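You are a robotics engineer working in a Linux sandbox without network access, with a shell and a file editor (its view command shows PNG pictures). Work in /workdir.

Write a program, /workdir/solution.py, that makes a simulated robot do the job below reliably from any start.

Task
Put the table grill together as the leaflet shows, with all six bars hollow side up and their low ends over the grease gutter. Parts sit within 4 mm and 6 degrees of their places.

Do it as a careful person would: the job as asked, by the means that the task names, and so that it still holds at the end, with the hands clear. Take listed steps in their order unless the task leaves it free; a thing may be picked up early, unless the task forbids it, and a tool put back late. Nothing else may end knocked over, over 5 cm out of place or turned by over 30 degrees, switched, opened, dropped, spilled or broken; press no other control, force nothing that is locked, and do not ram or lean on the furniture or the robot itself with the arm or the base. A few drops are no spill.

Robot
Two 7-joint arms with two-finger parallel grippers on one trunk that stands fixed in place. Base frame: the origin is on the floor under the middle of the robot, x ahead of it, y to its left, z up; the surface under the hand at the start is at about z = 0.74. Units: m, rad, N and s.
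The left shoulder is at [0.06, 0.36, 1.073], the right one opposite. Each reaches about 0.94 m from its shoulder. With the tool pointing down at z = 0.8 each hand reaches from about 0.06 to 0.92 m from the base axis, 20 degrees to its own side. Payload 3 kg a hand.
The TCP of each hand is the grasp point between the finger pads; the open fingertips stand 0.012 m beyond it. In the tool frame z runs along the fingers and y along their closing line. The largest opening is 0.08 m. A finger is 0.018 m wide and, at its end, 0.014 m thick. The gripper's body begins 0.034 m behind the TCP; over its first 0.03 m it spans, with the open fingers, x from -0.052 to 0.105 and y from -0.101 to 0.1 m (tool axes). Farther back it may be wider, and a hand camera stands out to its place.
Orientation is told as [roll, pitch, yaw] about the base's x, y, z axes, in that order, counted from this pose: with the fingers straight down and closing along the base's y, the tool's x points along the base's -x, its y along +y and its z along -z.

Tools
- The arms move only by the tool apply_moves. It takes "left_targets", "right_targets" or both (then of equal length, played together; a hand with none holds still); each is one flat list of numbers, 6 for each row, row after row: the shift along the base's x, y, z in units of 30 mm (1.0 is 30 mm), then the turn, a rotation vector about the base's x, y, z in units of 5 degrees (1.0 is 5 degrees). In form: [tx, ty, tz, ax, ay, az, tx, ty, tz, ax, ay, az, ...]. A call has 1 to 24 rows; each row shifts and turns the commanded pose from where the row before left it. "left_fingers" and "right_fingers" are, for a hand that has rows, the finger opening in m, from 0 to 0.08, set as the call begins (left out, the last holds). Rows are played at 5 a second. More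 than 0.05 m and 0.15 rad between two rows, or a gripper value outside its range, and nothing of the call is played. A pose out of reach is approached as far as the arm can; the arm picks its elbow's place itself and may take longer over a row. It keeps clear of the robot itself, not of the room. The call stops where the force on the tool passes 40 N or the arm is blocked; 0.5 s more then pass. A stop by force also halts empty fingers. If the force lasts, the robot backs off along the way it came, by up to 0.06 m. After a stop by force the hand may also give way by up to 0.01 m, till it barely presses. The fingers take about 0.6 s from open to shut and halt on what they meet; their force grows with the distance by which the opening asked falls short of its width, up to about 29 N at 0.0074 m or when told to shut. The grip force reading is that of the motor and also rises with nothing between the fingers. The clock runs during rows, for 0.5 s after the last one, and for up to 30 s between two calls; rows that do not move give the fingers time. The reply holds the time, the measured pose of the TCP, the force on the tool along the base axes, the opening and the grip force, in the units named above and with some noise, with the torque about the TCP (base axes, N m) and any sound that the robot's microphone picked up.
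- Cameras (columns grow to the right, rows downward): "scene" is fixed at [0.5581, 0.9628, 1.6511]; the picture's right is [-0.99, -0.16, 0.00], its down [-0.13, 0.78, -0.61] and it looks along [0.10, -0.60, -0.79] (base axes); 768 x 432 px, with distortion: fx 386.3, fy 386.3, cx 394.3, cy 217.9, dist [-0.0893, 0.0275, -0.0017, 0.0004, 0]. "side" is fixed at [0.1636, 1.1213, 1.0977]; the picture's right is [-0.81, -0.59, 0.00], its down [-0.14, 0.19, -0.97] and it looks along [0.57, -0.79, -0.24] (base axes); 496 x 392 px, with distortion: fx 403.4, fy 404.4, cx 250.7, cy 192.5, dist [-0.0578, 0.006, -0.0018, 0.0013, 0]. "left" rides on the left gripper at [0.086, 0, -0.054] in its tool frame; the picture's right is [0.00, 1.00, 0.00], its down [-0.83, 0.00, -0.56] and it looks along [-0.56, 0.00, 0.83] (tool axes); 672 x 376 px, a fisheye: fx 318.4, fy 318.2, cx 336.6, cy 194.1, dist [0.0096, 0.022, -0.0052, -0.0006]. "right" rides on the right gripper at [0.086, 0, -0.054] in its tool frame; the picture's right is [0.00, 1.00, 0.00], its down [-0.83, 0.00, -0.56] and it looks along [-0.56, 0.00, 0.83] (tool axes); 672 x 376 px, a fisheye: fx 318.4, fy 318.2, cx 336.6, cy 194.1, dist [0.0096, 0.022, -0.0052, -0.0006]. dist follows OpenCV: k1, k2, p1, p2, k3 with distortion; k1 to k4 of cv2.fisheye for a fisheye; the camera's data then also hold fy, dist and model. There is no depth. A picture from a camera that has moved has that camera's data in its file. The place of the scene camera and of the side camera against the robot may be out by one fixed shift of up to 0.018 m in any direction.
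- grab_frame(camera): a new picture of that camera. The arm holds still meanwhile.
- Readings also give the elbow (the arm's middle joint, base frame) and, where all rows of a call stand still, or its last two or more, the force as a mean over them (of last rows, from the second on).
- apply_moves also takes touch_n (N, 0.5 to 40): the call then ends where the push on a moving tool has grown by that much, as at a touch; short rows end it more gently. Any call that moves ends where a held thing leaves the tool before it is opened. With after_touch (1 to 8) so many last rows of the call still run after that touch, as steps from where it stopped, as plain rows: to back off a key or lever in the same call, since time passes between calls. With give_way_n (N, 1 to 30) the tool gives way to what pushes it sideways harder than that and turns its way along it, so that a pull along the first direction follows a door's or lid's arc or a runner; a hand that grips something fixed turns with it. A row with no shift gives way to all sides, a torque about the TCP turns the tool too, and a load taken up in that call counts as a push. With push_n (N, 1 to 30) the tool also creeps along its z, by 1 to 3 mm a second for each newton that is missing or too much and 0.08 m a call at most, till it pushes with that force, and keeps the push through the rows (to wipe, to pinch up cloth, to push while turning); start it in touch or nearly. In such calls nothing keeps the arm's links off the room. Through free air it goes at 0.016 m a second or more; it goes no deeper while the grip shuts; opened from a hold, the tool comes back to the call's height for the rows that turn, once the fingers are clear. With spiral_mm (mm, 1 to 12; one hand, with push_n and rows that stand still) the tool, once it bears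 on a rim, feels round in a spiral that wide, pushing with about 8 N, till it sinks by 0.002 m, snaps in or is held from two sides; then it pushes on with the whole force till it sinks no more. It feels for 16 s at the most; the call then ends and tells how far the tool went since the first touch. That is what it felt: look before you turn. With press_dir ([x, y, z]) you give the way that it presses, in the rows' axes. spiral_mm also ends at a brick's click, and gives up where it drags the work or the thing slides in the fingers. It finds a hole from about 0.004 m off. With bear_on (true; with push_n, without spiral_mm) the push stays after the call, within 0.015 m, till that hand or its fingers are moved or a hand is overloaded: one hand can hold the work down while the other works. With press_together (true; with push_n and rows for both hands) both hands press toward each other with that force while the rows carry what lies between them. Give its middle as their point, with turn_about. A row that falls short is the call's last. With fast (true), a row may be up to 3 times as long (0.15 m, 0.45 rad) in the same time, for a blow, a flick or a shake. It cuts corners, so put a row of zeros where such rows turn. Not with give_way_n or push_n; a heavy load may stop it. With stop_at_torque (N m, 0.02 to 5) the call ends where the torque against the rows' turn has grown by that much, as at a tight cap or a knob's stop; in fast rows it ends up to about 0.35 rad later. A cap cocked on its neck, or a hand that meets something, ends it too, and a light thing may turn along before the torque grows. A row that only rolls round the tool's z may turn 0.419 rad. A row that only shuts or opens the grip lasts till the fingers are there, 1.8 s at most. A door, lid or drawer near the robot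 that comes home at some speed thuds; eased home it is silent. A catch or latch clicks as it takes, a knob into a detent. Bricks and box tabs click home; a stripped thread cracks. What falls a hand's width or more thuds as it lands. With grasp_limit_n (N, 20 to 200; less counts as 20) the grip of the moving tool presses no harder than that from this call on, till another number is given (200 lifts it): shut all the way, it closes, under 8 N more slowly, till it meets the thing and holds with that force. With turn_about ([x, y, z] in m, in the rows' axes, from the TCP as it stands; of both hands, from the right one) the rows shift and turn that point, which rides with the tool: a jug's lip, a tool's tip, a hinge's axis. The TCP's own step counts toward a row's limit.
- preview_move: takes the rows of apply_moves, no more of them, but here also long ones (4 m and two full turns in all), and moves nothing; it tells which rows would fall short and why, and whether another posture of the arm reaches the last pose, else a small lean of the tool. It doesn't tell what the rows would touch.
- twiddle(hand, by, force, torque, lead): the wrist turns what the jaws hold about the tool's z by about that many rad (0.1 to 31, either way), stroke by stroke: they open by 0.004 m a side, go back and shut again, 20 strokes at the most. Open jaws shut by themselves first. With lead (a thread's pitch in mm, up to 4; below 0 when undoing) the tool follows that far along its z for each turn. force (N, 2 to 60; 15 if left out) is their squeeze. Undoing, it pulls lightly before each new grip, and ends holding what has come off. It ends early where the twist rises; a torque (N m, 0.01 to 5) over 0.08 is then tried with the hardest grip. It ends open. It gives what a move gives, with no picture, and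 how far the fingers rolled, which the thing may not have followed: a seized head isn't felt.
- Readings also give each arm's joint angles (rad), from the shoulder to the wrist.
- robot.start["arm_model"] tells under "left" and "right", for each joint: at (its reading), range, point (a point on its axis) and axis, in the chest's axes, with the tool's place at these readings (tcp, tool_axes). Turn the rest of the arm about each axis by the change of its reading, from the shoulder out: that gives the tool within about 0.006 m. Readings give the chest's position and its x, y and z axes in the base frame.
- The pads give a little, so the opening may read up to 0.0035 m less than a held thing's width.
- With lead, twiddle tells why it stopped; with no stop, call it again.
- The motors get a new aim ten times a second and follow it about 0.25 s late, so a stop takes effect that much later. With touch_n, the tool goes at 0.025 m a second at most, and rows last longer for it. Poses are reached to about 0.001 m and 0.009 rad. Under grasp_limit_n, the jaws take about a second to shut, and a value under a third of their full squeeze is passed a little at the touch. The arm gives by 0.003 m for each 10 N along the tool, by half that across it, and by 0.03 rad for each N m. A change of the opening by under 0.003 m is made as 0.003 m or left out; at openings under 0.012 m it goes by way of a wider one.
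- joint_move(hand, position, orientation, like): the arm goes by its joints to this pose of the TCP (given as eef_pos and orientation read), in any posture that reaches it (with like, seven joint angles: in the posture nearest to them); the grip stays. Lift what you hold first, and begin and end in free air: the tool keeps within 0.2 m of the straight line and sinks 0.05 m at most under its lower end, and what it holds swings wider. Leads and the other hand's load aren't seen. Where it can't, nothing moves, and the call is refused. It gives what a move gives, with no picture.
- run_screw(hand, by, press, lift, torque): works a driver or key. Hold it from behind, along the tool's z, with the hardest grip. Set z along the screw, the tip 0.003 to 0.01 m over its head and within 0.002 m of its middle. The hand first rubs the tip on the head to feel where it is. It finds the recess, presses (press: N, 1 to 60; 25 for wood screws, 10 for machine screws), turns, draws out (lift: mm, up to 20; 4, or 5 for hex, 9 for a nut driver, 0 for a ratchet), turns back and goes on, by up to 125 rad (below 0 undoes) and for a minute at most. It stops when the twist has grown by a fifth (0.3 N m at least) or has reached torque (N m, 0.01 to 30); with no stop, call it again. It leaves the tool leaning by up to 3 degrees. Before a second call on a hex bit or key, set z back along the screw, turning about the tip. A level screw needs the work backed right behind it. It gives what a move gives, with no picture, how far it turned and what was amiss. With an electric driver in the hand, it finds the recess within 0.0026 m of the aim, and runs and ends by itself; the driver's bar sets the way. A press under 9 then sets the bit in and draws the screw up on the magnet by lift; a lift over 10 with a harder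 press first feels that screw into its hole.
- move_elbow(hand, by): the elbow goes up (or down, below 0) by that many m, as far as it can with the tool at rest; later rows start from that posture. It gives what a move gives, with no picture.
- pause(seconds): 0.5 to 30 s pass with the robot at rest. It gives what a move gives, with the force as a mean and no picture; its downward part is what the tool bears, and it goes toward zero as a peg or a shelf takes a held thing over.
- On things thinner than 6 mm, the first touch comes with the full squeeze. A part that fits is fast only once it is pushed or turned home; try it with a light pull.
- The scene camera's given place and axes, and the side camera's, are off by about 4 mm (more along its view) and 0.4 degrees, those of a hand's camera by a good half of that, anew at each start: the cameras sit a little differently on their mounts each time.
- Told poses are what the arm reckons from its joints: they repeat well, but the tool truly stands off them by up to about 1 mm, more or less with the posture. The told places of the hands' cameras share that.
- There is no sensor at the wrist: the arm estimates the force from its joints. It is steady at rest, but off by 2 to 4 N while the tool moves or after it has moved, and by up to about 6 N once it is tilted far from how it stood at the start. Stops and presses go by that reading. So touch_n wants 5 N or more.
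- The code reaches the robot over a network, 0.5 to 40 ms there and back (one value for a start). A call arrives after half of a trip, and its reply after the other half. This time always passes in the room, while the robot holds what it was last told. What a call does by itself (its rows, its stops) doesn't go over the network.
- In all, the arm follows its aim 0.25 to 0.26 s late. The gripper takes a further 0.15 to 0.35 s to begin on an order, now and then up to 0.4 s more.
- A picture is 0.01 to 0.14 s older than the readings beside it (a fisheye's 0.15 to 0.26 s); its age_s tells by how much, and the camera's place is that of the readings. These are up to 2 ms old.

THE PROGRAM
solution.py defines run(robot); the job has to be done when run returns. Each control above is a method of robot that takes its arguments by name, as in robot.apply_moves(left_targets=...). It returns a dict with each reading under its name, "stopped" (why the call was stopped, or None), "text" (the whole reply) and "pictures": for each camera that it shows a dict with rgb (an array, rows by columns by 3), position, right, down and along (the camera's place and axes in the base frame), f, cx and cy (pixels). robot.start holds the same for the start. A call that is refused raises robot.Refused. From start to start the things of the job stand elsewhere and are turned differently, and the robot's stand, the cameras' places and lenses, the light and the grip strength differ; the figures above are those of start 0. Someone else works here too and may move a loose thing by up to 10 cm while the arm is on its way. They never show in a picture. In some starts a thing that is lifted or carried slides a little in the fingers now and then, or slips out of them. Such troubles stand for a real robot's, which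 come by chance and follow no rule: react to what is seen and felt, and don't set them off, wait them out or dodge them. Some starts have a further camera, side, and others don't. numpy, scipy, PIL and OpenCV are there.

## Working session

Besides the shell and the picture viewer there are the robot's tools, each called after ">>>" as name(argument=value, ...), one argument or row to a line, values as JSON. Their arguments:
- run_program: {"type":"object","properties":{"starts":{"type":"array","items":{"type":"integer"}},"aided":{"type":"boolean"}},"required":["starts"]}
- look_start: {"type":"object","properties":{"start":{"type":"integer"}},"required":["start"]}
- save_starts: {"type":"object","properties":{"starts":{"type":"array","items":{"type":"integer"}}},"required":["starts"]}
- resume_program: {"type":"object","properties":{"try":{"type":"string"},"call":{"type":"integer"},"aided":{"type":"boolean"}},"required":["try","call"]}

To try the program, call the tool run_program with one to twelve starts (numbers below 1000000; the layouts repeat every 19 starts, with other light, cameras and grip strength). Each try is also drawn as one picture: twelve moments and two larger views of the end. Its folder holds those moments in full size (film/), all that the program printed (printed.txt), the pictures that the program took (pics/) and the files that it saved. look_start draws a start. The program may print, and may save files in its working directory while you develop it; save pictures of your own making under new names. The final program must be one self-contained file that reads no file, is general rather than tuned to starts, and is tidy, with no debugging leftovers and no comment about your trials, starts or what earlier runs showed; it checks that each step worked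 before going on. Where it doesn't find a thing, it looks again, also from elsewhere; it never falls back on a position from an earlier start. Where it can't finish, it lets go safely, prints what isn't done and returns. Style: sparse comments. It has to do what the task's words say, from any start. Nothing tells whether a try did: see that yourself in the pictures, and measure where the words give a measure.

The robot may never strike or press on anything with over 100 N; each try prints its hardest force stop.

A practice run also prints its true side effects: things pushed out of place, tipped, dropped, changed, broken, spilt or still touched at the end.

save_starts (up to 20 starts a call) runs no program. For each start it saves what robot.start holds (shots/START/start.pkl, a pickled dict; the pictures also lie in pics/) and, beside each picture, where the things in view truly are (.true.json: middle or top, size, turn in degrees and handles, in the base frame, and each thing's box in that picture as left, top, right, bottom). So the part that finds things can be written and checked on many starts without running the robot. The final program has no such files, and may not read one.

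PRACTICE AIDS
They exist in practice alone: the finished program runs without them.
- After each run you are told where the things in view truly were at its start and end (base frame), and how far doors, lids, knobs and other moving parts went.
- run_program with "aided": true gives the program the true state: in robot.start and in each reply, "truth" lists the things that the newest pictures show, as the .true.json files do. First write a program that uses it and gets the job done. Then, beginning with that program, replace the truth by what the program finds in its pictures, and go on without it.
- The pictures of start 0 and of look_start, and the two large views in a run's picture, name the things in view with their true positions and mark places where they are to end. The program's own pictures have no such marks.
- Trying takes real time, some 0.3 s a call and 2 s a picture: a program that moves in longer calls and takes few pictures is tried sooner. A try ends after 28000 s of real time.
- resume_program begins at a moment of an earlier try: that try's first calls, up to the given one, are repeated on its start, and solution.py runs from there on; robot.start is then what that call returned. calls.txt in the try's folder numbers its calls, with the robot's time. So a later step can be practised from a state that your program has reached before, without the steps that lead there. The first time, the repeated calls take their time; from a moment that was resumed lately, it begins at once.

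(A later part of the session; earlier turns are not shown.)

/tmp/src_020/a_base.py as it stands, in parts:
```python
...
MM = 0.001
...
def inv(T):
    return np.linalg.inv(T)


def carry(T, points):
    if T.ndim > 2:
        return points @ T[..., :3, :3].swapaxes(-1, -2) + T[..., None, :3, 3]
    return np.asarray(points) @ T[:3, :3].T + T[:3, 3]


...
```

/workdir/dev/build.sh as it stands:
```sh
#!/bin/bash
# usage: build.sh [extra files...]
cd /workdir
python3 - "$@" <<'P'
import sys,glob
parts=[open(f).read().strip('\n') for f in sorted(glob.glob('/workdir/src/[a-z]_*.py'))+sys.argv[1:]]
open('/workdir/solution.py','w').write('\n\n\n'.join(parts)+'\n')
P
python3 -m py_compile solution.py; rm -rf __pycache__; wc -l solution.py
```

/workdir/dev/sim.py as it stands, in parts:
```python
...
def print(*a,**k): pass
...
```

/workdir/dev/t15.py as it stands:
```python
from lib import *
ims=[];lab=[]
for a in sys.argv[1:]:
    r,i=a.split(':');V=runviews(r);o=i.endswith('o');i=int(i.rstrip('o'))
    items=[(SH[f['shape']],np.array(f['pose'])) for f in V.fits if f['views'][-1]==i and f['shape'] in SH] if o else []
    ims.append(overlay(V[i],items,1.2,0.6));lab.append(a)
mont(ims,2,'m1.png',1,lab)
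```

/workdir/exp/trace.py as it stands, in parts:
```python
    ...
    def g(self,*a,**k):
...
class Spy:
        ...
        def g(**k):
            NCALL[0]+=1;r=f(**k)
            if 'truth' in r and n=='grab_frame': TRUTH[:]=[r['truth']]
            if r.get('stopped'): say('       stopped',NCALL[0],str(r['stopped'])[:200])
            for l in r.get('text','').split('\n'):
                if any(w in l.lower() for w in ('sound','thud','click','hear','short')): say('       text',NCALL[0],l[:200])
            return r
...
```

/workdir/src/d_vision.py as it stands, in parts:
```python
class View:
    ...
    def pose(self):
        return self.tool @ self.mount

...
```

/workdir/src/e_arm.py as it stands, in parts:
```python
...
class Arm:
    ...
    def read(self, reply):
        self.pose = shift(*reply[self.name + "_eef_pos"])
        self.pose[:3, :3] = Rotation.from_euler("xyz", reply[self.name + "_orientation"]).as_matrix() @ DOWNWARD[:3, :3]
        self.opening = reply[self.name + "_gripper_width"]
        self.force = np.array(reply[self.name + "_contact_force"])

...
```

>>> run_program(
  starts=[107,108,109,110,111,112,113,114,115,116,117],
  aided=true,
)

```text
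start 107: the program ran to its end; ended at 187 s after 83 calls; force stops 0; side effects: none; picture: runs/023_start107/film.png
truly, at the start (base frame, m): table brazier middle [0.803, 0.229, 0.789], turned -93.0 degrees; coal pan middle [0.846, 0.674, 0.754], turned 50.0 degrees; grease gutter middle [0.574, -0.094, 0.75], turned -85.0 degrees; notched rail middle [0.674, 0.48, 0.771], turned 2.0 degrees; notched rail middle [0.675, 0.43, 0.771], turned 2.0 degrees; grill bar middle [0.721, 0.017, 0.769], turned -86.0 degrees; grill bar middle [0.723, -0.023, 0.769], turned -86.0 degrees; grill bar middle [0.726, -0.062, 0.769], turned -86.0 degrees; grill bar middle [0.729, -0.102, 0.769], turned -86.0 degrees; grill bar middle [0.731, -0.142, 0.769], turned -86.0 degrees; grill bar middle [0.734, -0.182, 0.769], turned -86.0 degrees; notched block middle [0.727, -0.082, 0.754], turned -86.0 degrees; slotted block middle [0.674, 0.455, 0.752], turned -88.0 degrees
truly, at the end (base frame, m): table brazier middle [0.602, 0.246, 0.789], turned -93.0 degrees; coal pan middle [0.62, 0.244, 0.778], turned 86.0 degrees; grease gutter middle [0.574, -0.094, 0.75], turned -85.0 degrees; notched rail middle [0.559, 0.248, 0.823], turned -93.0 degrees; notched rail middle [0.701, 0.496, 0.753], turned -58.0 degrees; grill bar middle [0.721, 0.017, 0.769], turned -86.0 degrees; grill bar middle [0.723, -0.023, 0.769], turned -86.0 degrees; grill bar middle [0.726, -0.062, 0.769], turned -86.0 degrees; grill bar middle [0.729, -0.102, 0.769], turned -86.0 degrees; grill bar middle [0.731, -0.142, 0.769], turned -86.0 degrees; grill bar middle [0.734, -0.182, 0.769], turned -86.0 degrees; slotted block middle [0.672, 0.506, 0.752], turned -76.0 degrees
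Trying again: the left arm was stopped on its way.
Trying again: the rail has left the fingers.
Trying again: no arm can take a rail to its place.
Trying again: no arm can take a rail to its place.
Trying again: no arm can take a rail to its place.
Trying again: no arm can take a rail to its place.
Trying again: no arm can take a rail to its place.
Not finished: too many steps went wrong.
real 237 cpu 25

start 108: the program ran to its end; ended at 187 s after 82 calls; force stops 0; side effects: none; picture: runs/023_start108/film.png
truly, at the start (base frame, m): table brazier middle [0.818, 0.103, 0.789], turned -87.0 degrees; coal pan middle [0.717, 0.582, 0.754], turned 70.0 degrees; grease gutter middle [0.569, 0.17, 0.75], turned -92.0 degrees; notched rail middle [0.781, 0.374, 0.771], turned 9.0 degrees; notched rail middle [0.789, 0.325, 0.771], turned 9.0 degrees; grill bar middle [0.62, -0.106, 0.769], turned -78.0 degrees; grill bar middle [0.628, -0.145, 0.769], turned -78.0 degrees; grill bar middle [0.636, -0.185, 0.769], turned -78.0 degrees; grill bar middle [0.644, -0.224, 0.769], turned -78.0 degrees; grill bar middle [0.652, -0.263, 0.769], turned -78.0 degrees; grill bar middle [0.66, -0.302, 0.769], turned -78.0 degrees; notched block middle [0.64, -0.204, 0.754], turned -78.0 degrees; slotted block middle [0.785, 0.349, 0.752], turned -81.0 degrees
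truly, at the end (base frame, m): table brazier middle [0.759, 0.087, 0.789], turned -87.0 degrees; coal pan middle [0.776, 0.089, 0.778], turned 94.0 degrees; grease gutter middle [0.569, 0.17, 0.75], turned -92.0 degrees; notched rail middle [0.801, 0.277, 0.743], turned 5.0 degrees; notched rail middle [0.717, 0.085, 0.823], turned -87.0 degrees; grill bar middle [0.62, -0.106, 0.769], turned -78.0 degrees; grill bar middle [0.628, -0.145, 0.769], turned -78.0 degrees; grill bar middle [0.636, -0.185, 0.769], turned -78.0 degrees; grill bar middle [0.644, -0.224, 0.769], turned -78.0 degrees; grill bar middle [0.652, -0.263, 0.769], turned -78.0 degrees; grill bar middle [0.66, -0.302, 0.769], turned -78.0 degrees
Trying again: the left arm was stopped on its way.
Trying again: the rail has left the fingers.
Trying again: no arm can take a rail to its place.
Trying again: no arm can take a rail to its place.
Trying again: no arm can take a rail to its place.
Trying again: no arm can take a rail to its place.
Trying again: no arm can take a rail to its place.
Not finished: too many steps went wrong.
real 231 cpu 34

start 109: the program ran to its end; ended at 147 s after 67 calls; force stops 0; side effects: grill rail is still touched; picture: runs/023_start109/film.png
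truly, at the start (base frame, m): table brazier middle [0.743, 0.167, 0.789], turned -95.0 degrees; coal pan middle [0.788, 0.637, 0.754], turned 116.0 degrees; grease gutter middle [0.569, 0.191, 0.75], turned -93.0 degrees; notched rail middle [0.69, 0.423, 0.771], turned 2.0 degrees; notched rail middle [0.691, 0.373, 0.771], turned 2.0 degrees; grill bar middle [0.701, -0.059, 0.769], turned -112.0 degrees; grill bar middle [0.687, -0.096, 0.769], turned -112.0 degrees; grill bar middle [0.672, -0.133, 0.769], turned -112.0 degrees; grill bar middle [0.657, -0.171, 0.769], turned -112.0 degrees; grill bar middle [0.642, -0.208, 0.769], turned -112.0 degrees; grill bar middle [0.628, -0.245, 0.769], turned -112.0 degrees; notched block middle [0.664, -0.152, 0.754], turned -112.0 degrees; slotted block middle [0.691, 0.398, 0.752], turned -88.0 degrees
truly, at the end (base frame, m): table brazier middle [0.766, 0.085, 0.789], turned -142.0 degrees; coal pan middle [0.778, 0.072, 0.778], turned 38.0 degrees; grease gutter middle [0.569, 0.191, 0.75], turned -93.0 degrees; notched rail middle [0.739, 0.118, 0.823], turned -142.0 degrees; notched rail middle [0.462, 0.553, 1.009], turned -3.0 degrees; grill bar middle [0.7, -0.061, 0.772], turned -112.0 degrees; grill bar middle [0.686, -0.097, 0.769], turned -112.0 degrees; grill bar middle [0.671, -0.134, 0.769], turned -112.0 degrees; grill bar middle [0.656, -0.172, 0.769], turned -112.0 degrees; grill bar middle [0.642, -0.209, 0.769], turned -112.0 degrees; grill bar middle [0.627, -0.246, 0.769], turned -112.0 degrees; slotted block middle [0.69, 0.398, 0.752], turned -88.0 degrees
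Not finished: the rail lies askew in the fingers.
real 210 cpu 21

start 110: the program ran to its end; ended at 538 s after 287 calls; force stops 0; side effects: none; picture: runs/023_start110/film.png
truly, at the start (base frame, m): table brazier middle [0.768, 0.149, 0.789], turned -179.0 degrees; coal pan middle [0.715, 0.683, 0.754], turned -110.0 degrees; grease gutter middle [0.665, 0.321, 0.75], turned -168.0 degrees; notched rail middle [0.666, 0.49, 0.771], turned 1.0 degrees; notched rail middle [0.667, 0.44, 0.771], turned 1.0 degrees; grill bar middle [0.731, -0.021, 0.769], turned -71.0 degrees; grill bar middle [0.744, -0.059, 0.769], turned -71.0 degrees; grill bar middle [0.757, -0.096, 0.769], turned -71.0 degrees; grill bar middle [0.77, -0.134, 0.769], turned -71.0 degrees; grill bar middle [0.783, -0.172, 0.769], turned -71.0 degrees; grill bar middle [0.796, -0.21, 0.769], turned -71.0 degrees; slotted block middle [0.667, 0.465, 0.752], turned -89.0 degrees; notched block middle [0.763, -0.115, 0.754], turned -71.0 degrees
truly, at the end (base frame, m): table brazier middle [0.689, 0.163, 0.789], turned -179.0 degrees; coal pan middle [0.689, 0.146, 0.778], turned -180.0 degrees; grease gutter middle [0.688, 0.245, 0.808], turned -180.0 degrees; notched rail middle [0.689, 0.085, 0.831], turned 1.0 degrees; notched rail middle [0.688, 0.204, 0.823], turned 1.0 degrees; grill bar middle [0.779, 0.157, 0.846], turned -180.0 degrees; grill bar middle [0.743, 0.159, 0.846], turned -180.0 degrees; grill bar middle [0.635, 0.156, 0.846], turned 0.0 degrees; grill bar middle [0.599, 0.156, 0.846], turned 0.0 degrees; grill bar middle [0.671, 0.156, 0.846], turned 0.0 degrees; grill bar middle [0.707, 0.157, 0.846], turned 0.0 degrees; slotted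 block middle [0.667, 0.463, 0.752], turned -89.0 degrees
Trying again: the left arm was stopped on its way.
Trying again: the coal pan has left the fingers.
The grill is put together.
real 560 cpu 56

start 111: the program ran to its end; ended at 453 s after 242 calls; force stops 0; side effects: none; picture: runs/023_start111/film.png
truly, at the start (base frame, m): table brazier middle [0.809, 0.235, 0.789], turned -87.0 degrees; coal pan middle [0.776, 0.673, 0.754], turned -128.0 degrees; grease gutter middle [0.628, 0.2, 0.75], turned 113.0 degrees; notched rail middle [0.756, 0.506, 0.771], turned -6.0 degrees; notched rail middle [0.751, 0.456, 0.771], turned -6.0 degrees; grill bar middle [0.694, 0.019, 0.769], turned -90.0 degrees; grill bar middle [0.694, -0.021, 0.769], turned -90.0 degrees; grill bar middle [0.694, -0.061, 0.769], turned -90.0 degrees; grill bar middle [0.694, -0.101, 0.769], turned -90.0 degrees; grill bar middle [0.694, -0.141, 0.769], turned -90.0 degrees; grill bar middle [0.694, -0.181, 0.769], turned -90.0 degrees; notched block middle [0.694, -0.081, 0.754], turned -90.0 degrees; slotted block middle [0.754, 0.481, 0.752], turned -96.0 degrees
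truly, at the end (base frame, m): table brazier middle [0.768, 0.269, 0.789], turned -88.0 degrees; coal pan middle [0.786, 0.272, 0.778], turned -87.0 degrees; grease gutter middle [0.686, 0.267, 0.808], turned 92.0 degrees; notched rail middle [0.726, 0.269, 0.823], turned -88.0 degrees; notched rail middle [0.845, 0.273, 0.831], turned -88.0 degrees; grill bar middle [0.773, 0.252, 0.846], turned -88.0 degrees; grill bar middle [0.777, 0.18, 0.846], turned -88.0 degrees; grill bar middle [0.772, 0.288, 0.846], turned -88.0 degrees; grill bar middle [0.775, 0.216, 0.846], turned -88.0 degrees; grill bar middle [0.77, 0.324, 0.846], turned -88.0 degrees; grill bar middle [0.77, 0.36, 0.846], turned -88.0 degrees
The grill is put together.
real 489 cpu 47

start 112: the program ran to its end; ended at 503 s after 260 calls; force stops 0; side effects: none; picture: runs/023_start112/film.png
truly, at the start (base frame, m): table brazier middle [0.769, 0.052, 0.789], turned -92.0 degrees; coal pan middle [0.765, 0.523, 0.754], turned 100.0 degrees; grease gutter middle [0.581, 0.12, 0.75], turned 95.0 degrees; notched rail middle [0.803, 0.313, 0.771], turned 3.0 degrees; notched rail middle [0.805, 0.263, 0.771], turned 3.0 degrees; grill bar middle [0.758, -0.184, 0.769], turned -98.0 degrees; grill bar middle [0.753, -0.224, 0.769], turned -98.0 degrees; grill bar middle [0.747, -0.263, 0.769], turned -98.0 degrees; grill bar middle [0.742, -0.303, 0.769], turned -98.0 degrees; grill bar middle [0.737, -0.343, 0.769], turned -98.0 degrees; grill bar middle [0.731, -0.382, 0.769], turned -98.0 degrees; notched block middle [0.745, -0.283, 0.754], turned -98.0 degrees; slotted block middle [0.804, 0.288, 0.752], turned -87.0 degrees
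truly, at the end (base frame, m): table brazier middle [0.672, 0.029, 0.789], turned -93.0 degrees; coal pan middle [0.689, 0.028, 0.778], turned 87.0 degrees; grease gutter middle [0.59, 0.032, 0.808], turned 87.0 degrees; notched rail middle [0.63, 0.031, 0.823], turned -93.0 degrees; notched rail middle [0.749, 0.025, 0.831], turned -93.0 degrees; grill bar middle [0.672, -0.061, 0.846], turned 87.0 degrees; grill bar middle [0.674, -0.025, 0.846], turned -93.0 degrees; grill bar middle [0.676, 0.011, 0.846], turned -93.0 degrees; grill bar middle [0.679, 0.083, 0.846], turned -93.0 degrees; grill bar middle [0.681, 0.119, 0.846], turned -93.0 degrees; grill bar middle [0.678, 0.047, 0.846], turned -93.0 degrees
The grill is put together.
real 508 cpu 50

start 113: the program ran to its end; ended at 495 s after 258 calls; force stops 0; side effects: none; picture: runs/023_start113/film.png
truly, at the start (base frame, m): table brazier middle [0.813, 0.073, 0.789], turned -102.0 degrees; coal pan middle [0.852, 0.469, 0.754], turned 21.0 degrees; grease gutter middle [0.639, 0.054, 0.75], turned 83.0 degrees; notched rail middle [0.74, 0.34, 0.771], turned 0.0 degrees; notched rail middle [0.74, 0.29, 0.771], turned 0.0 degrees; grill bar middle [0.806, -0.187, 0.769], turned -116.0 degrees; grill bar middle [0.789, -0.223, 0.769], turned -116.0 degrees; grill bar middle [0.771, -0.259, 0.769], turned -116.0 degrees; grill bar middle [0.753, -0.295, 0.769], turned -116.0 degrees; grill bar middle [0.736, -0.331, 0.769], turned -116.0 degrees; grill bar middle [0.718, -0.366, 0.769], turned -116.0 degrees; slotted block middle [0.74, 0.315, 0.752], turned -90.0 degrees
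truly, at the end (base frame, m): table brazier middle [0.675, 0.041, 0.789], turned -101.0 degrees; coal pan middle [0.693, 0.038, 0.778], turned 79.0 degrees; grease gutter middle [0.595, 0.057, 0.808], turned 79.0 degrees; notched rail middle [0.635, 0.049, 0.823], turned -101.0 degrees; notched rail middle [0.752, 0.026, 0.831], turned -101.0 degrees; grill bar middle [0.698, 0.129, 0.846], turned -101.0 degrees; grill bar middle [0.663, -0.048, 0.846], turned -101.0 degrees; grill bar middle [0.691, 0.093, 0.846], turned -101.0 degrees; grill bar middle [0.678, 0.022, 0.846], turned -101.0 degrees; grill bar middle [0.685, 0.058, 0.846], turned -101.0 degrees; grill bar middle [0.67, -0.013, 0.846], turned -101.0 degrees
The grill is put together.
real 509 cpu 49

start 114: the program ran to its end; ended at 553 s after 292 calls; force stops 0; side effects: none; picture: runs/023_start114/film.png
truly, at the start (base frame, m): table brazier middle [0.767, 0.216, 0.789], turned -84.0 degrees; coal pan middle [0.732, 0.678, 0.754], turned 143.0 degrees; grease gutter middle [0.57, 0.243, 0.75], turned -99.0 degrees; notched rail middle [0.802, 0.503, 0.771], turned 9.0 degrees; notched rail middle [0.81, 0.454, 0.771], turned 9.0 degrees; grill bar middle [0.696, -0.001, 0.769], turned -88.0 degrees; grill bar middle [0.697, -0.041, 0.769], turned -88.0 degrees; grill bar middle [0.698, -0.081, 0.769], turned -88.0 degrees; grill bar middle [0.699, -0.121, 0.769], turned -88.0 degrees; grill bar middle [0.701, -0.161, 0.769], turned -88.0 degrees; grill bar middle [0.702, -0.201, 0.769], turned -88.0 degrees; notched block middle [0.699, -0.101, 0.754], turned -88.0 degrees
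truly, at the end (base frame, m): table brazier middle [0.767, 0.216, 0.789], turned -84.0 degrees; coal pan middle [0.785, 0.218, 0.778], turned 96.0 degrees; grease gutter middle [0.686, 0.207, 0.808], turned 96.0 degrees; notched rail middle [0.845, 0.224, 0.831], turned -84.0 degrees; notched rail middle [0.726, 0.211, 0.823], turned -84.0 degrees; grill bar middle [0.767, 0.27, 0.846], turned -84.0 degrees; grill bar middle [0.779, 0.163, 0.846], turned -84.0 degrees; grill bar middle [0.774, 0.198, 0.846], turned -84.0 degrees; grill bar middle [0.771, 0.234, 0.846], turned -84.0 degrees; grill bar middle [0.764, 0.306, 0.846], turned -84.0 degrees; grill bar middle [0.781, 0.127, 0.846], turned -84.0 degrees
Trying again: the fingers did not get hold of the bar.
Trying again: the fingers did not get hold of the bar.
The grill is put together.
real 570 cpu 49

start 115: the program ran to its end; ended at 524 s after 265 calls; force stops 0; side effects: none; picture: runs/023_start115/film.png
truly, at the start (base frame, m): table brazier middle [0.752, 0.23, 0.789], turned -174.0 degrees; coal pan middle [0.796, 0.633, 0.754], turned -105.0 degrees; grease gutter middle [0.732, 0.046, 0.75], turned -179.0 degrees; notched rail middle [0.737, 0.452, 0.771], turned 1.0 degrees; notched rail middle [0.738, 0.402, 0.771], turned 1.0 degrees; grill bar middle [0.83, -0.066, 0.769], turned -88.0 degrees; grill bar middle [0.831, -0.106, 0.769], turned -88.0 degrees; grill bar middle [0.832, -0.146, 0.769], turned -88.0 degrees; grill bar middle [0.833, -0.186, 0.769], turned -88.0 degrees; grill bar middle [0.834, -0.226, 0.769], turned -88.0 degrees; grill bar middle [0.836, -0.266, 0.769], turned -88.0 degrees; slotted block middle [0.737, 0.427, 0.752], turned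 -89.0 degrees; notched block middle [0.833, -0.166, 0.754], turned -88.0 degrees
truly, at the end (base frame, m): table brazier middle [0.688, 0.154, 0.789], turned -168.0 degrees; coal pan middle [0.692, 0.137, 0.778], turned -168.0 degrees; grease gutter middle [0.671, 0.235, 0.808], turned -168.0 degrees; notched rail middle [0.705, 0.079, 0.831], turned 12.0 degrees; notched rail middle [0.68, 0.196, 0.823], turned 12.0 degrees; grill bar middle [0.777, 0.169, 0.846], turned -168.0 degrees; grill bar middle [0.742, 0.162, 0.846], turned -168.0 degrees; grill bar middle [0.672, 0.146, 0.846], turned 12.0 degrees; grill bar middle [0.602, 0.131, 0.846], turned 12.0 degrees; grill bar middle [0.707, 0.153, 0.846], turned 12.0 degrees; grill bar middle [0.637, 0.138, 0.846], turned 12.0 degrees
Trying again: the brazier is no longer where it was.
The grill is put together.
real 541 cpu 54

start 116: the program ran to its end; ended at 477 s after 245 calls; force stops 0; side effects: none; picture: runs/023_start116/film.png
truly, at the start (base frame, m): table brazier middle [0.748, 0.165, 0.789], turned -93.0 degrees; coal pan middle [0.729, 0.659, 0.754], turned 50.0 degrees; grease gutter middle [0.603, -0.017, 0.75], turned 88.0 degrees; notched rail middle [0.811, 0.451, 0.771], turned 11.0 degrees; notched rail middle [0.82, 0.402, 0.771], turned 11.0 degrees; grill bar middle [0.765, -0.034, 0.769], turned -88.0 degrees; grill bar middle [0.766, -0.074, 0.769], turned -88.0 degrees; grill bar middle [0.768, -0.114, 0.769], turned -88.0 degrees; grill bar middle [0.769, -0.154, 0.769], turned -88.0 degrees; grill bar middle [0.77, -0.194, 0.769], turned -88.0 degrees; grill bar middle [0.771, -0.234, 0.769], turned -88.0 degrees; notched block middle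 [0.768, -0.134, 0.754], turned -88.0 degrees; slotted block middle [0.816, 0.426, 0.752], turned -79.0 degrees
truly, at the end (base frame, m): table brazier middle [0.708, 0.199, 0.789], turned -93.0 degrees; coal pan middle [0.725, 0.199, 0.778], turned -93.0 degrees; grease gutter middle [0.627, 0.204, 0.808], turned 86.0 degrees; notched rail middle [0.785, 0.195, 0.831], turned -94.0 degrees; notched rail middle [0.665, 0.201, 0.823], turned -93.0 degrees; grill bar middle [0.714, 0.217, 0.846], turned -93.0 degrees; grill bar middle [0.716, 0.253, 0.846], turned -93.0 degrees; grill bar middle [0.718, 0.289, 0.846], turned -93.0 degrees; grill bar middle [0.706, 0.109, 0.846], turned -93.0 degrees; grill bar middle [0.709, 0.145, 0.846], turned -93.0 degrees; grill bar middle [0.711, 0.181, 0.846], turned -93.0 degrees
The grill is put together.
real 485 cpu 46

start 117: the program ran to its end; ended at 454 s after 235 calls; force stops 0; side effects: none; picture: runs/023_start117/film.png
truly, at the start (base frame, m): table brazier middle [0.75, 0.168, 0.789], turned -92.0 degrees; coal pan middle [0.723, 0.635, 0.754], turned 68.0 degrees; grease gutter middle [0.592, 0.066, 0.75], turned -100.0 degrees; notched rail middle [0.805, 0.444, 0.771], turned -2.0 degrees; notched rail middle [0.803, 0.394, 0.771], turned -2.0 degrees; grill bar middle [0.84, -0.076, 0.769], turned -120.0 degrees; grill bar middle [0.82, -0.111, 0.769], turned -120.0 degrees; grill bar middle [0.8, -0.146, 0.769], turned -120.0 degrees; grill bar middle [0.78, -0.181, 0.769], turned -120.0 degrees; grill bar middle [0.761, -0.215, 0.769], turned -120.0 degrees; grill bar middle [0.741, -0.25, 0.769], turned -120.0 degrees; notched block middle [0.79, -0.163, 0.754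], turned -120.0 degrees
truly, at the end (base frame, m): table brazier middle [0.75, 0.168, 0.789], turned -92.0 degrees; coal pan middle [0.768, 0.168, 0.778], turned 89.0 degrees; grease gutter middle [0.669, 0.172, 0.808], turned -92.0 degrees; notched rail middle [0.708, 0.17, 0.823], turned -92.0 degrees; notched rail middle [0.828, 0.167, 0.831], turned -92.0 degrees; grill bar middle [0.755, 0.151, 0.846], turned -92.0 degrees; grill bar middle [0.752, 0.079, 0.846], turned -92.0 degrees; grill bar middle [0.759, 0.259, 0.846], turned -92.0 degrees; grill bar middle [0.757, 0.223, 0.846], turned -92.0 degrees; grill bar middle [0.753, 0.115, 0.846], turned -92.0 degrees; grill bar middle [0.757, 0.187, 0.846], turned -92.0 degrees
The grill is put together.
real 472 cpu 42
```

```bash
cd /workdir; python3 dev/grade.py 023 | cut -c1-150; for s in 107 108 109 110; do echo == $s; grep -v "^     fit" runs/023_start$s/trace.txt | grep -B6 -A1 -m1 "!!" | cut -c1-150; done; echo == 114;  grep -v "^     fit" runs/023_start114/trace.txt | grep -B4 "!!" | cut -c1-150
```

```text
023_start107 worst 370.3 pan (1,0,0) gut (341,71,-58) rail (0,-1,0) (-255,8,-78) bar y (125,129,134,139,143,148) drag1 find1 Trouble the left arm was 
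023_start108 worst 328.1 pan (-1,-1,0) gut (-93,-104,-58) rail (-188,-26,-88) (-0,-0,0) bar y (-155,-149,-143,-137,-131,-125) drag1 find1 Trouble the 
023_start109 worst 349.7 pan (-1,0,0) gut (-9,-94,-58) rail (-0,-0,0) (-201,-28,-52) bar y (-28,-39,-51,-62,-74,-85)  Stuck the rail lies askew in the
023_start110 worst 1.6 pan (0,-1,0) gut (-0,-1,0) rail (1,-0,0) (0,1,0) bar y (2,-1,0,1,0,-1) drag1 find1 Trouble the left arm was stopped on its way
023_start111 worst 2.4 pan (-2,0,0) gut (-1,-1,0) rail (-1,0,0) (-1,-1,0) bar y (-1,-2,-1,-2,-1,-0) drag1 
023_start112 worst 1.9 pan (0,-1,0) gut (1,-1,0) rail (0,-0,0) (-0,-1,0) bar y (-2,-2,-1,-1,-1,-1) drag1 
023_start113 worst 1.2 pan (-0,0,0) gut (-0,-0,0) rail (-0,1,0) (0,0,0) bar y (-0,-0,1,1,-1,-1) drag1 
023_start114 worst 1.4 pan (-0,0,0) gut (0,0,0) rail (0,0,0) (1,1,0) bar y (0,-0,-0,-1,0,-1) nudge2 adjust1 Trouble the fingers did not get hold of th
023_start115 worst 2.6 pan (-0,-1,0) gut (-0,-1,0) rail (-1,-1,0) (-1,-1,0) bar y (-2,-3,-1,-2,-1,-1) drag1 find1 Trouble the brazier is no longer whe
023_start116 worst 3.3 pan (-1,-1,0) gut (-1,0,0) rail (-0,-1,0) (0,-1,0) bar y (-1,-1,-1,-2,-2,-3) drag1 
023_start117 worst 1.7 pan (-1,-0,0) gut (-1,0,0) rail (-1,-0,0) (-2,-0,0) bar y (-0,-1,0,-0,-1,-1)  
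== 107
       play 72 left ok 7.0 miss [-0.5  0.3  0.2] [0.  0.1 0.1] F [ 0.3 -0.7  0.9] w 18.0
       play 75 left ok 7.0 miss [-0.2 -0.5 -0.6] [-0.1  0.1 -0. ] F [ 0.6 -2.2  1. ] w 18.0
       play 76 left ok None miss [-0.   0.2  0.5] [-0.1  0.1 -0.1] F [ 0.4 -3.2  0.8] w 6.0
place left rail berth(brazier 0 [ 0. 60. 70.] [0. 0. 0.]) call 77 t 225 cpu 24
       stopped 78 stopped in row 16 (left hand): the held thing left the tool; the commanded pose is now the measured one
       play 78 left STOP None miss [31.5 10.9 -0.8] [ 3.3  0.2 19.1] F [ 0.3  0.1 -0.2] w 0.0
!! Trouble the left arm was stopped on its way
find rail call 78 t 229 cpu 24
== 108
       play 74 left ok 7.0 miss [ 0.5  0.  -0.2] [ 0.2 -0.1  0. ] F [1.  1.  0.6] w 17.9
       play 75 left ok None miss [ 0.4  0.2 -0.2] [ 0.1 -0.  -0.2] F [1.9 2.2 0.5] w 6.0
       play 76 left ok None miss [0.3 0.4 1.6] [0.1 0.3 0.1] F [ 1.6  0.7 -3. ] w 6.0
place left rail berth(brazier 0 [ 0. 60. 70.] [0. 0. 0.]) call 76 t 203 cpu 24
       stopped 77 stopped in row 17 (left hand): the held thing left the tool; the commanded pose is now the measured one
       play 77 left STOP None miss [ 43.2 -20.6  -3.7] [ -3.6   0.  -18.5] F [1.8 1.5 0.2] w 0.0
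!! Trouble the left arm was stopped on its way
find rail call 77 t 209 cpu 24
== 109
       play 59 left ok 7.0 miss [ 0.3 -0.2  0.1] [0.1 0.1 0. ] F [0.3 0.8 1. ] w 17.9
       play 62 left ok 7.0 miss [-0.3 -0.1  0.1] [-0.2 -0.2  0. ] F [ 0.2 -0.3  1.1] w 17.9
       play 63 left ok None miss [-0.2 -0.1  0. ] [ 0.  -0.2  0. ] F [-0.4 -0.8  2.8] w 5.9
place left rail berth(brazier 0 [ 0. 60. 70.] [  0.   0. 180.]) call 64 t 195 cpu 21
       play 65 left ok None miss [ 4.1  1.5 -1.2] [-1.3  0.7 -1.8] F [ 2.   4.9 -2.7] w 19.3
   truth held 20 rail [-34.5  25.3  42.4] off [ 25.5 -25.3 -33.4] tilt 34 h 176
!! Stuck the rail lies askew in the fingers
finish  call 66 t 204 cpu 21
== 110
       play 32 left ok 7.0 miss [ 0.2 -0.1  0.7] [-0.1 -0.1  0.2] F [-0.8  0.6  0.1] w 12.0
       play 33 left ok None miss [ 0.1 -0.1  0.5] [-0.  -0.1 -0.4] F [ 0.3  1.6 -0.6] w 2.8
place left coal pan berth(brazier 0 [ 0.  0. 24.] [0. 0. 0.]) call 34 t 136 cpu 24
       stopped 35 stopped in row 5 (left hand): the held thing left the tool; the commanded pose is now the measured one
       text 35 heard: thud
       play 35 left STOP None miss [ -2.2 481.7  43.2] [ 12.1   0.  -67.8] F [ 1.  -0.3 -1.1] w 0.0
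!! Trouble the left arm was stopped on its way
find coal pan call 35 t 137 cpu 24
== 114
       play 240 right STOP 7.0 miss [-1.6  0.6 -3.2] [ 0.1  0.2 -0.1] F [ 0.9 -0.4  2. ] w 26.7
       play 241 right ok 7.0 miss [-1.4  0.6 -2.9] [-0.1 -0.2 -0. ] F [ 1.1 -0.2  7.8] w 26.8
       play 242 right ok None miss [-1.  -1.  -2.3] [ 0.1 -0.3  0.1] F [ 1.2 -2.2  8.2] w 2.1
       play 243 right ok None miss [-0.5 -0.6 -1.7] [ 0.  -0.2  0.1] F [ 1.5 -0.1  0.9] w 27.0
!! Trouble the fingers did not get hold of the bar
--
       play 248 right ok 7.0 miss [-0.2  1.   2.1] [-0.2  0.1 -0.2] F [ 1.1 -0.6  1.1] w 27.0
       play 251 right ok 7.0 miss [-0.5  0.4  1.2] [0.1 0.1 0.1] F [0.8 0.4 0.6] w 27.2
       play 252 right ok None miss [-0.4  0.5  0.6] [0.1 0.1 0.1] F [ 0.6 -0.9  1.2] w 18.7
       play 253 right ok None miss [-0.2  0.3  0.5] [0.1 0.1 0. ] F [ 0.8 -0.4  0.9] w 26.7
!! Trouble the fingers did not get hold of the bar
```

```bash
cd /workdir; for d in runs/023* runs/022*; do echo -n "${d: -3}: "; grep "truth held" $d/trace.txt | python3 -c "
import sys,re
prev=None;o=[]
for l in sys.stdin:
    n=[float(x) for x in re.findall(r'-?\d+\.?\d*',l)];name=re.findall('[a-z]+',l.split('[')[0])[-1]
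    if max(map(abs,n[4:7]))>2.4 or n[7]>(1 if name!='bar' else 5): o.append('%d %s %s t%d'%(n[0],name,n[4:7],n[7]))
print('; '.join(o))"; done
```

```text
107: 
108: 
109: 20 rail [25.5, -25.3, -33.4] t34
110: 35 gutter [0.5, 0.3, 1.4] t2; 36 gutter [0.4, -0.2, 0.3] t2; 37 gutter [0.3, -0.0, 2.1] t3; 38 gutter [0.4, 0.2, 0.7] t3; 40 gutter [0.3, -0.1, 0.6] t2; 41 gutter [-0.2, 0.1, 1.2] t3; 42 gutter [0.9, 0.8, 1.5] t3; 43 gutter [0.3, 0.2, 0.8] t3; 48 bar [-0.9, 1.0, -4.0] t7; 49 bar [-1.5, 0.3, -4.4] t7; 66 bar [0.0, 0.5, -1.9] t7; 67 bar [-1.6, 0.4, -2.4] t6
111: 
112: 47 bar [1.0, -0.5, -2.8] t0; 66 bar [1.3, -0.8, -3.0] t0
113: 59 bar [2.9, -0.0, 0.3] t4
114: 10 pan [2.9, -0.5, -0.7] t1; 63 bar [-3.2, -0.2, -0.7] t4; 74 bar [-4.4, -3.2, 3.2] t25; 75 bar [-5.2, -3.1, 3.7] t25; 76 bar [-4.8, -3.3, 3.5] t25
115: 
116: 
117: 10 pan [-0.8, 0.1, -0.9] t2; 44 bar [2.6, 1.0, -3.2] t4
106: 21 rail [0.2, -0.9, -1.9] t2; 58 bar [0.7, -0.3, -3.0] t4
```

```bash
cd /workdir/dev; ls ../runs/023_start109/film; sed -n 74,80p ../runs/023_start107/calls.txt;  OMP_NUM_THREADS=1 python3 t15.py 023_start107:23 023_start107:24 023_start108:23 023_start108:24 023_start109:19 023_start109:20; grep -n "fit" ../runs/023_start107/trace.txt | tail -14 | cut -c1-140
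```

```text
00_0s.png
01_12s.png
02_39s.png
03_51s.png
04_64s.png
05_77s.png
06_84s.png
07_96s.png
08_110s.png
09_123s.png
10_138s.png
11_147s.png
74 166.5 s apply_moves
75 168.7 s apply_moves
76 170.4 s apply_moves
77 173.2 s apply_moves
78 176.7 s apply_moves
79 181.2 s apply_moves
80 181.2 s grab_frame
85:     fit brazier+ v [17] d [-0.4 -0.9  0.1] [ 0.  -0.   0.6] sup 0.93 0.93 n 291 err [0.2 0.1 0.2 0.  0.  0.1]
88:     fit rail v [18] d [-0.1 -0.   0.1] [-0.   0.1 -0. ] sup 0.99 0.99 n 52 err [0.8 0.2 0.5 0.8 0.6 0.2]
89:     fit rail v [18] d [-0.6 -0.   0.4] [-0.   0.7 -0. ] sup 0.99 0.99 n 53 err [1.4 0.3 1.1 1.4 1.6 0.2]
90:     fit brazier+ v [17, 18] d [-0.1 -0.1  0.2] [-0. -0. -0.] sup 0.92 0.91 n 530 err [0.1 0.1 0.1 0.  0.  0. ]
93:     fit rail v [19] d [0.3 0.  0.1] [ 0.   0.1 -0.1] sup 1.00 1.00 n 53 err [0.8 0.2 0.5 0.8 0.6 0.2]
94:     fit rail v [19] d [ 0.3 -0.   0.4] [-0.   0.3 -0.1] sup 1.00 1.00 n 53 err [1.3 0.3 1.  1.4 1.5 0.2]
95:     fit brazier+ v [17, 19] d [0.  0.4 0.5] [-0.   0.  -0.2] sup 0.96 0.96 n 442 err [0.1 0.1 0.1 0.  0.  0.1]
99:     fit brazier+ v [20] d [-0.2 -1.1  0.2] [ 0.  -0.   0.2] sup 0.91 0.91 n 593 err [0.1 0.1 0.2 0.  0.  0. ]
100:     fit rail v [20] d [0.  0.1 0. ] [ 0. -0.  0.] sup 0.97 0.97 n 185 err [0.4 0.3 0.3 0.4 0.  0.1]
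104:     fit rail stand+ v [21] d [ 0.9 -1.3 -0. ] [-0.  0.  0.] sup 0.93 0.93 n 307 err [0.1 0.1 0.3 0.  0.  0.1]
106:     fit rail stand+ v [21, 22] d [0.2 0.1 0.2] [ 0.   0.  -0.1] sup 0.93 0.92 n 532 err [0.1 0.  0.1 0.  0.  0. ]
107:     fit rail v [21, 22] d [-0.3 -0.1  0.7] [-0.1  0.  -0. ] sup 0.99 0.99 n 295 err [0.3 0.4 0.3 0.6 0.2 0. ]
115:     fit rail+ v [23, 24] d [ 6.4 -0.5  0.1] [ 0.   0.  -0.1] sup 0.85 0.89 n 176 err [0.5 0.2 0.5 0.  0.  0.1]
116:     fit rail+ v [23, 24] d [2.1 1.7 0. ] [-0.   0.  -0.1] sup 0.73 0.67 n 202 err [0.4 0.2 0.5 0.  0.  0.1]
```

View /workdir/dev/m1.png

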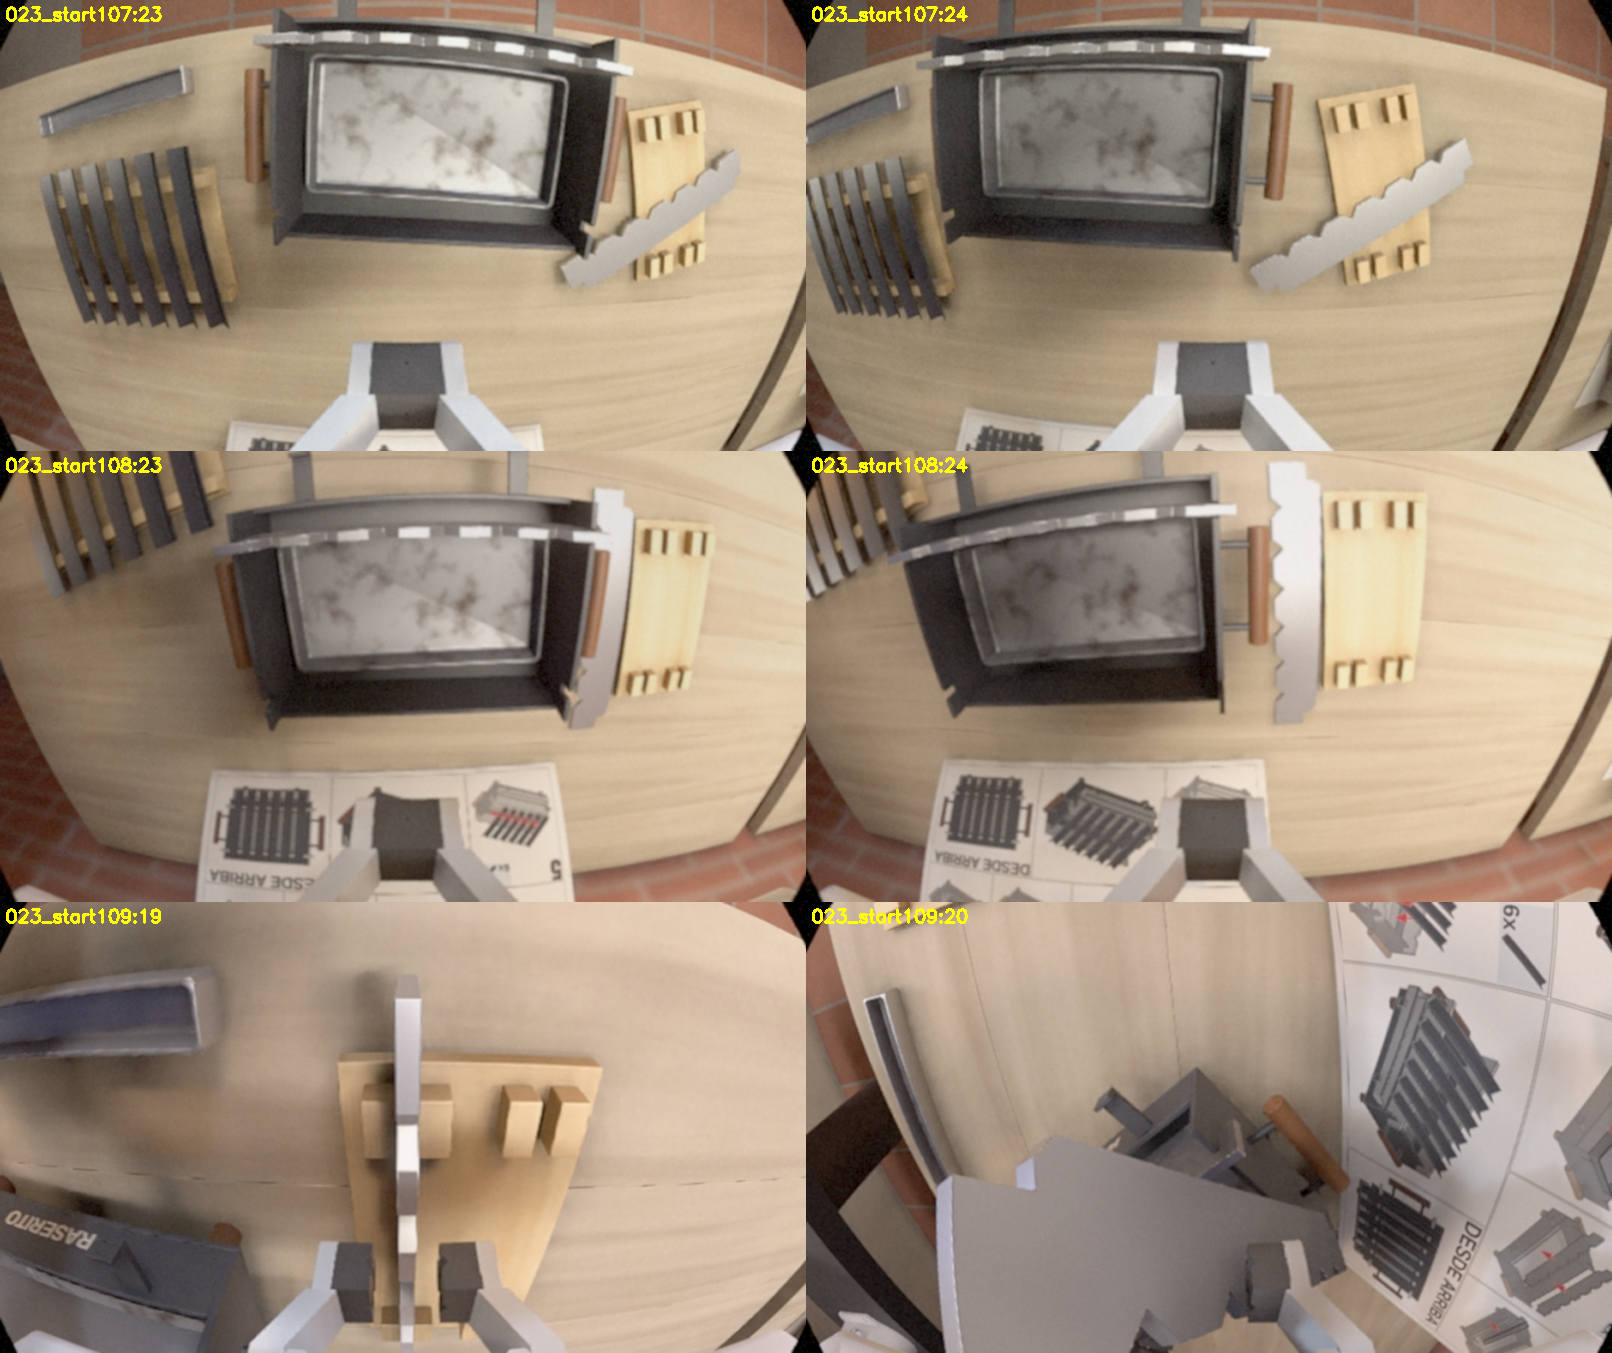

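```bash
cd /workdir; cat > exp/x9.py <<'E'
def run(robot):
    A=Arm.__new__(Arm);A.robot=robot;A.name='left';A.side=1;A.shoulder=np.array([0.06,0.36,1.073]);A.read(robot.start);A.aim=A.pose
    t0=robot.start['clock']
    def show(tag,r):
        A.read(r);g=robot.grab_frame(camera='left');T=[t for t in g['truth'] if 'rail' in t['name']]
        t=min(T,key=lambda t:np.linalg.norm(t['centre']-A.pose[:3,3]))
        print(tag,'t%.1f'%(r['clock']-t0),'z%.0f'%((A.pose[2,3]-.74)/MM),(carry(inv(A.pose),t['centre'])/MM).round(0),'tilt',t['tilt'],'w%.1f'%(A.opening/MM),'g%.0f'%r['left_gripper_force'],A.force,str(r['stopped'])[:20])
    show('0',robot.pause(seconds=0.5))
    for i in range(16):
        row=[0,0,0.6,0,0,0] if i<6 else [0,-0.6,0,0,0,-1.2]
        show(i,robot.apply_moves(left_targets=row))
        if A.opening<1*MM: break
E
dev/build.sh exp/common.py exp/x9.py
```

```text
1422 solution.py
```

>>> resume_program(
  try="023_start108",
  call=76,
  aided=true,
)

```text
start 108: the program ran to its end; ended at 178 s after 34 calls; force stops 0; side effects: none; picture: runs/024_start108/film.png
truly, at the start (base frame, m): table brazier middle [0.818, 0.103, 0.789], turned -87.0 degrees; coal pan middle [0.717, 0.582, 0.754], turned 70.0 degrees; grease gutter middle [0.569, 0.17, 0.75], turned -92.0 degrees; notched rail middle [0.781, 0.374, 0.771], turned 9.0 degrees; notched rail middle [0.789, 0.325, 0.771], turned 9.0 degrees; grill bar middle [0.62, -0.106, 0.769], turned -78.0 degrees; grill bar middle [0.628, -0.145, 0.769], turned -78.0 degrees; grill bar middle [0.636, -0.185, 0.769], turned -78.0 degrees; grill bar middle [0.644, -0.224, 0.769], turned -78.0 degrees; grill bar middle [0.652, -0.263, 0.769], turned -78.0 degrees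; grill bar middle [0.66, -0.302, 0.769], turned -78.0 degrees; notched block middle [0.64, -0.204, 0.754], turned -78.0 degrees; slotted block middle [0.785, 0.349, 0.752], turned -81.0 degrees
truly, at the end (base frame, m): table brazier middle [0.759, 0.087, 0.789], turned -87.0 degrees; coal pan middle [0.776, 0.089, 0.778], turned 94.0 degrees; grease gutter middle [0.569, 0.17, 0.75], turned -92.0 degrees; notched rail middle [0.744, 0.282, 0.743], turned 7.0 degrees; notched rail middle [0.717, 0.084, 0.823], turned -87.0 degrees; grill bar middle [0.62, -0.106, 0.769], turned -78.0 degrees; grill bar middle [0.628, -0.145, 0.769], turned -78.0 degrees; grill bar middle [0.636, -0.185, 0.769], turned -78.0 degrees; grill bar middle [0.644, -0.224, 0.769], turned -78.0 degrees; grill bar middle [0.652, -0.263, 0.769], turned -78.0 degrees; grill bar middle [0.66, -0.302, 0.769], turned -78.0 degrees; slotted block middle [0.784, 0.36, 0.752], turned -83.0 degrees; leaflet middle [1.084, 0.054, 0.873], turned -87.0 degrees; notched block middle [0.64, -0.204, 0.754], turned -78.0 degrees
0 t1.0 z80 [-52.  -1.  35.] tilt 13 w6.0 g22 [ 1.7  0.7 -3.1] None
0 t1.7 z99 [-48.  -1.  41.] tilt 19 w6.0 g22 [ 0.8  0.6 -3.1] None
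1 t2.5 z117 [-42.  -1.  47.] tilt 26 w6.0 g22 [ 0.5 -0.5 -2.9] None
2 t3.2 z134 [-35.  -1.  53.] tilt 33 w6.0 g22 [ 0.6  1.2 -4.7] None
3 t3.9 z153 [-36.  -1.  53.] tilt 34 w6.0 g22 [ 1.7  0.2 -4.2] None
4 t4.7 z171 [-36.  -1.  53.] tilt 33 w6.0 g22 [ 0.   0.  -4.4] None
5 t5.6 z189 [-36.  -0.  53.] tilt 33 w6.0 g22 [ 0.9 -0.5 -3. ] None
6 t6.5 z189 [-35.  -1.  52.] tilt 33 w6.0 g22 [ 0.5  0.4 -3.7] None
7 t7.2 z189 [-35.  -0.  52.] tilt 33 w6.0 g22 [ 0.1  1.3 -3.2] None
8 t8.1 z189 [-36.  -1.  52.] tilt 33 w6.0 g22 [ 0.4  1.1 -4.3] None
9 t8.8 z189 [-36.  -1.  53.] tilt 34 w6.0 g22 [ 0.6  1.  -3.2] None
10 t9.5 z189 [-36.  -1.  53.] tilt 34 w6.0 g22 [ 0.1  1.7 -3.9] None
11 t10.3 z190 [-34.   5.  54.] tilt 35 w8.5 g22 [ 1.8  4.4 -2.3] None
12 t11.0 z190 [-23.  17.  57.] tilt 48 w12.6 g21 [ 1.7  4.7 -2.6] None
13 t11.7 z191 [-15.  27.  57.] tilt 55 w16.1 g22 [ 1.   6.3 -1.6] None
14 t12.4 z192 [-2. 35. 56.] tilt 63 w18.9 g22 [ 3.6  5.7 -0.8] None
15 t13.6 z190 [-57. -66. 118.] tilt 0 w0.0 g17 [0.5 1.8 1.2] stopped in row 1 (le
```

```bash
cd /workdir; cat > exp/x9.py <<'E'
def run(robot):
    A=Arm.__new__(Arm);A.robot=robot;A.name='left';A.side=1;A.shoulder=np.array([0.06,0.36,1.073]);A.read(robot.start);A.aim=A.pose
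    t0=robot.start['clock']
    def show(tag,r):
        A.read(r);g=robot.grab_frame(camera='left');T=[t for t in g['truth'] if 'rail' in t['name']]
        t=min(T,key=lambda t:np.linalg.norm(t['centre']-A.pose[:3,3]))
        print(tag,'t%.1f'%(r['clock']-t0),'z%.0f'%((A.pose[2,3]-.74)/MM),t['centre'],(carry(inv(A.pose),t['centre'])/MM).round(0),'tilt',t['tilt'],'w%.1f'%(A.opening/MM),'g%.0f'%r['left_gripper_force'],A.force,str(r['stopped'])[:20])
    show('0',robot.pause(seconds=0.5))
    for i in range(9):
        show(i,robot.apply_moves(left_targets=[0,0,0.166,0,0,0]))
        if A.opening<1*MM: break
E
dev/build.sh exp/common.py exp/x9.py
```

```text
1421 solution.py
```

>>> resume_program(
  try="023_start108",
  call=75,
  aided=true,
)

```text
start 108: the program ran to its end; ended at 169 s after 20 calls; force stops 0; side effects: grill rail is still touched; picture: runs/025_start108/film.png
truly, at the start (base frame, m): table brazier middle [0.818, 0.103, 0.789], turned -87.0 degrees; coal pan middle [0.717, 0.582, 0.754], turned 70.0 degrees; grease gutter middle [0.569, 0.17, 0.75], turned -92.0 degrees; notched rail middle [0.781, 0.374, 0.771], turned 9.0 degrees; notched rail middle [0.789, 0.325, 0.771], turned 9.0 degrees; grill bar middle [0.62, -0.106, 0.769], turned -78.0 degrees; grill bar middle [0.628, -0.145, 0.769], turned -78.0 degrees; grill bar middle [0.636, -0.185, 0.769], turned -78.0 degrees; grill bar middle [0.644, -0.224, 0.769], turned -78.0 degrees; grill bar middle [0.652, -0.263, 0.769], turned -78.0 degrees; grill bar middle [0.66, -0.302, 0.769], turned -78.0 degrees; notched block middle [0.64, -0.204, 0.754], turned -78.0 degrees; slotted block middle [0.785, 0.349, 0.752], turned -81.0 degrees
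truly, at the end (base frame, m): table brazier middle [0.759, 0.087, 0.789], turned -87.0 degrees; coal pan middle [0.776, 0.089, 0.778], turned 94.0 degrees; grease gutter middle [0.569, 0.17, 0.75], turned -92.0 degrees; notched rail middle [0.776, 0.372, 0.797], turned 8.0 degrees; notched rail middle [0.717, 0.085, 0.823], turned -87.0 degrees; grill bar middle [0.62, -0.106, 0.769], turned -78.0 degrees; grill bar middle [0.628, -0.145, 0.769], turned -78.0 degrees; grill bar middle [0.636, -0.185, 0.769], turned -78.0 degrees; grill bar middle [0.644, -0.224, 0.769], turned -78.0 degrees; grill bar middle [0.652, -0.263, 0.769], turned -78.0 degrees; grill bar middle [0.66, -0.302, 0.769], turned -78.0 degrees; slotted block middle [0.785, 0.348, 0.752], turned -82.0 degrees
0 t1.0 z41 [0.781, 0.374, 0.771] [-59.  -0.  21.] tilt 0 w6.0 g22 [0.4 1.8 0.8] None
0 t1.7 z45 [0.781, 0.373, 0.773] [-59.  -1.  22.] tilt 1 w6.0 g22 [ 0.   0.2 -2.9] None
1 t2.5 z51 [0.781, 0.373, 0.776] [-57.  -1.  25.] tilt 3 w6.0 g22 [ 0.9  0.6 -3.2] None
2 t3.2 z56 [0.781, 0.373, 0.779] [-58.  -1.  27.] tilt 5 w6.0 g22 [ 0.6  0.1 -2.5] None
3 t3.9 z60 [0.78, 0.373, 0.782] [-56.  -1.  28.] tilt 6 w6.0 g22 [ 0.9  1.2 -3.9] None
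4 t4.7 z66 [0.779, 0.373, 0.785] [-55.  -1.  31.] tilt 8 w6.0 g21 [ 1.6  0.8 -2.8] None
5 t5.4 z70 [0.778, 0.373, 0.788] [-54.  -1.  31.] tilt 10 w6.0 g22 [ 0.6 -0.4 -4. ] None
6 t6.1 z76 [0.778, 0.373, 0.792] [-53.  -1.  33.] tilt 12 w6.0 g22 [ 0.4 -0.5 -4. ] None
7 t6.8 z81 [0.777, 0.373, 0.795] [-52.  -0.  35.] tilt 13 w6.0 g22 [ 1.1  1.7 -3.6] None
8 t7.6 z85 [0.776, 0.372, 0.797] [-51.  -1.  37.] tilt 15 w6.0 g22 [ 0.   0.5 -4.4] None
```

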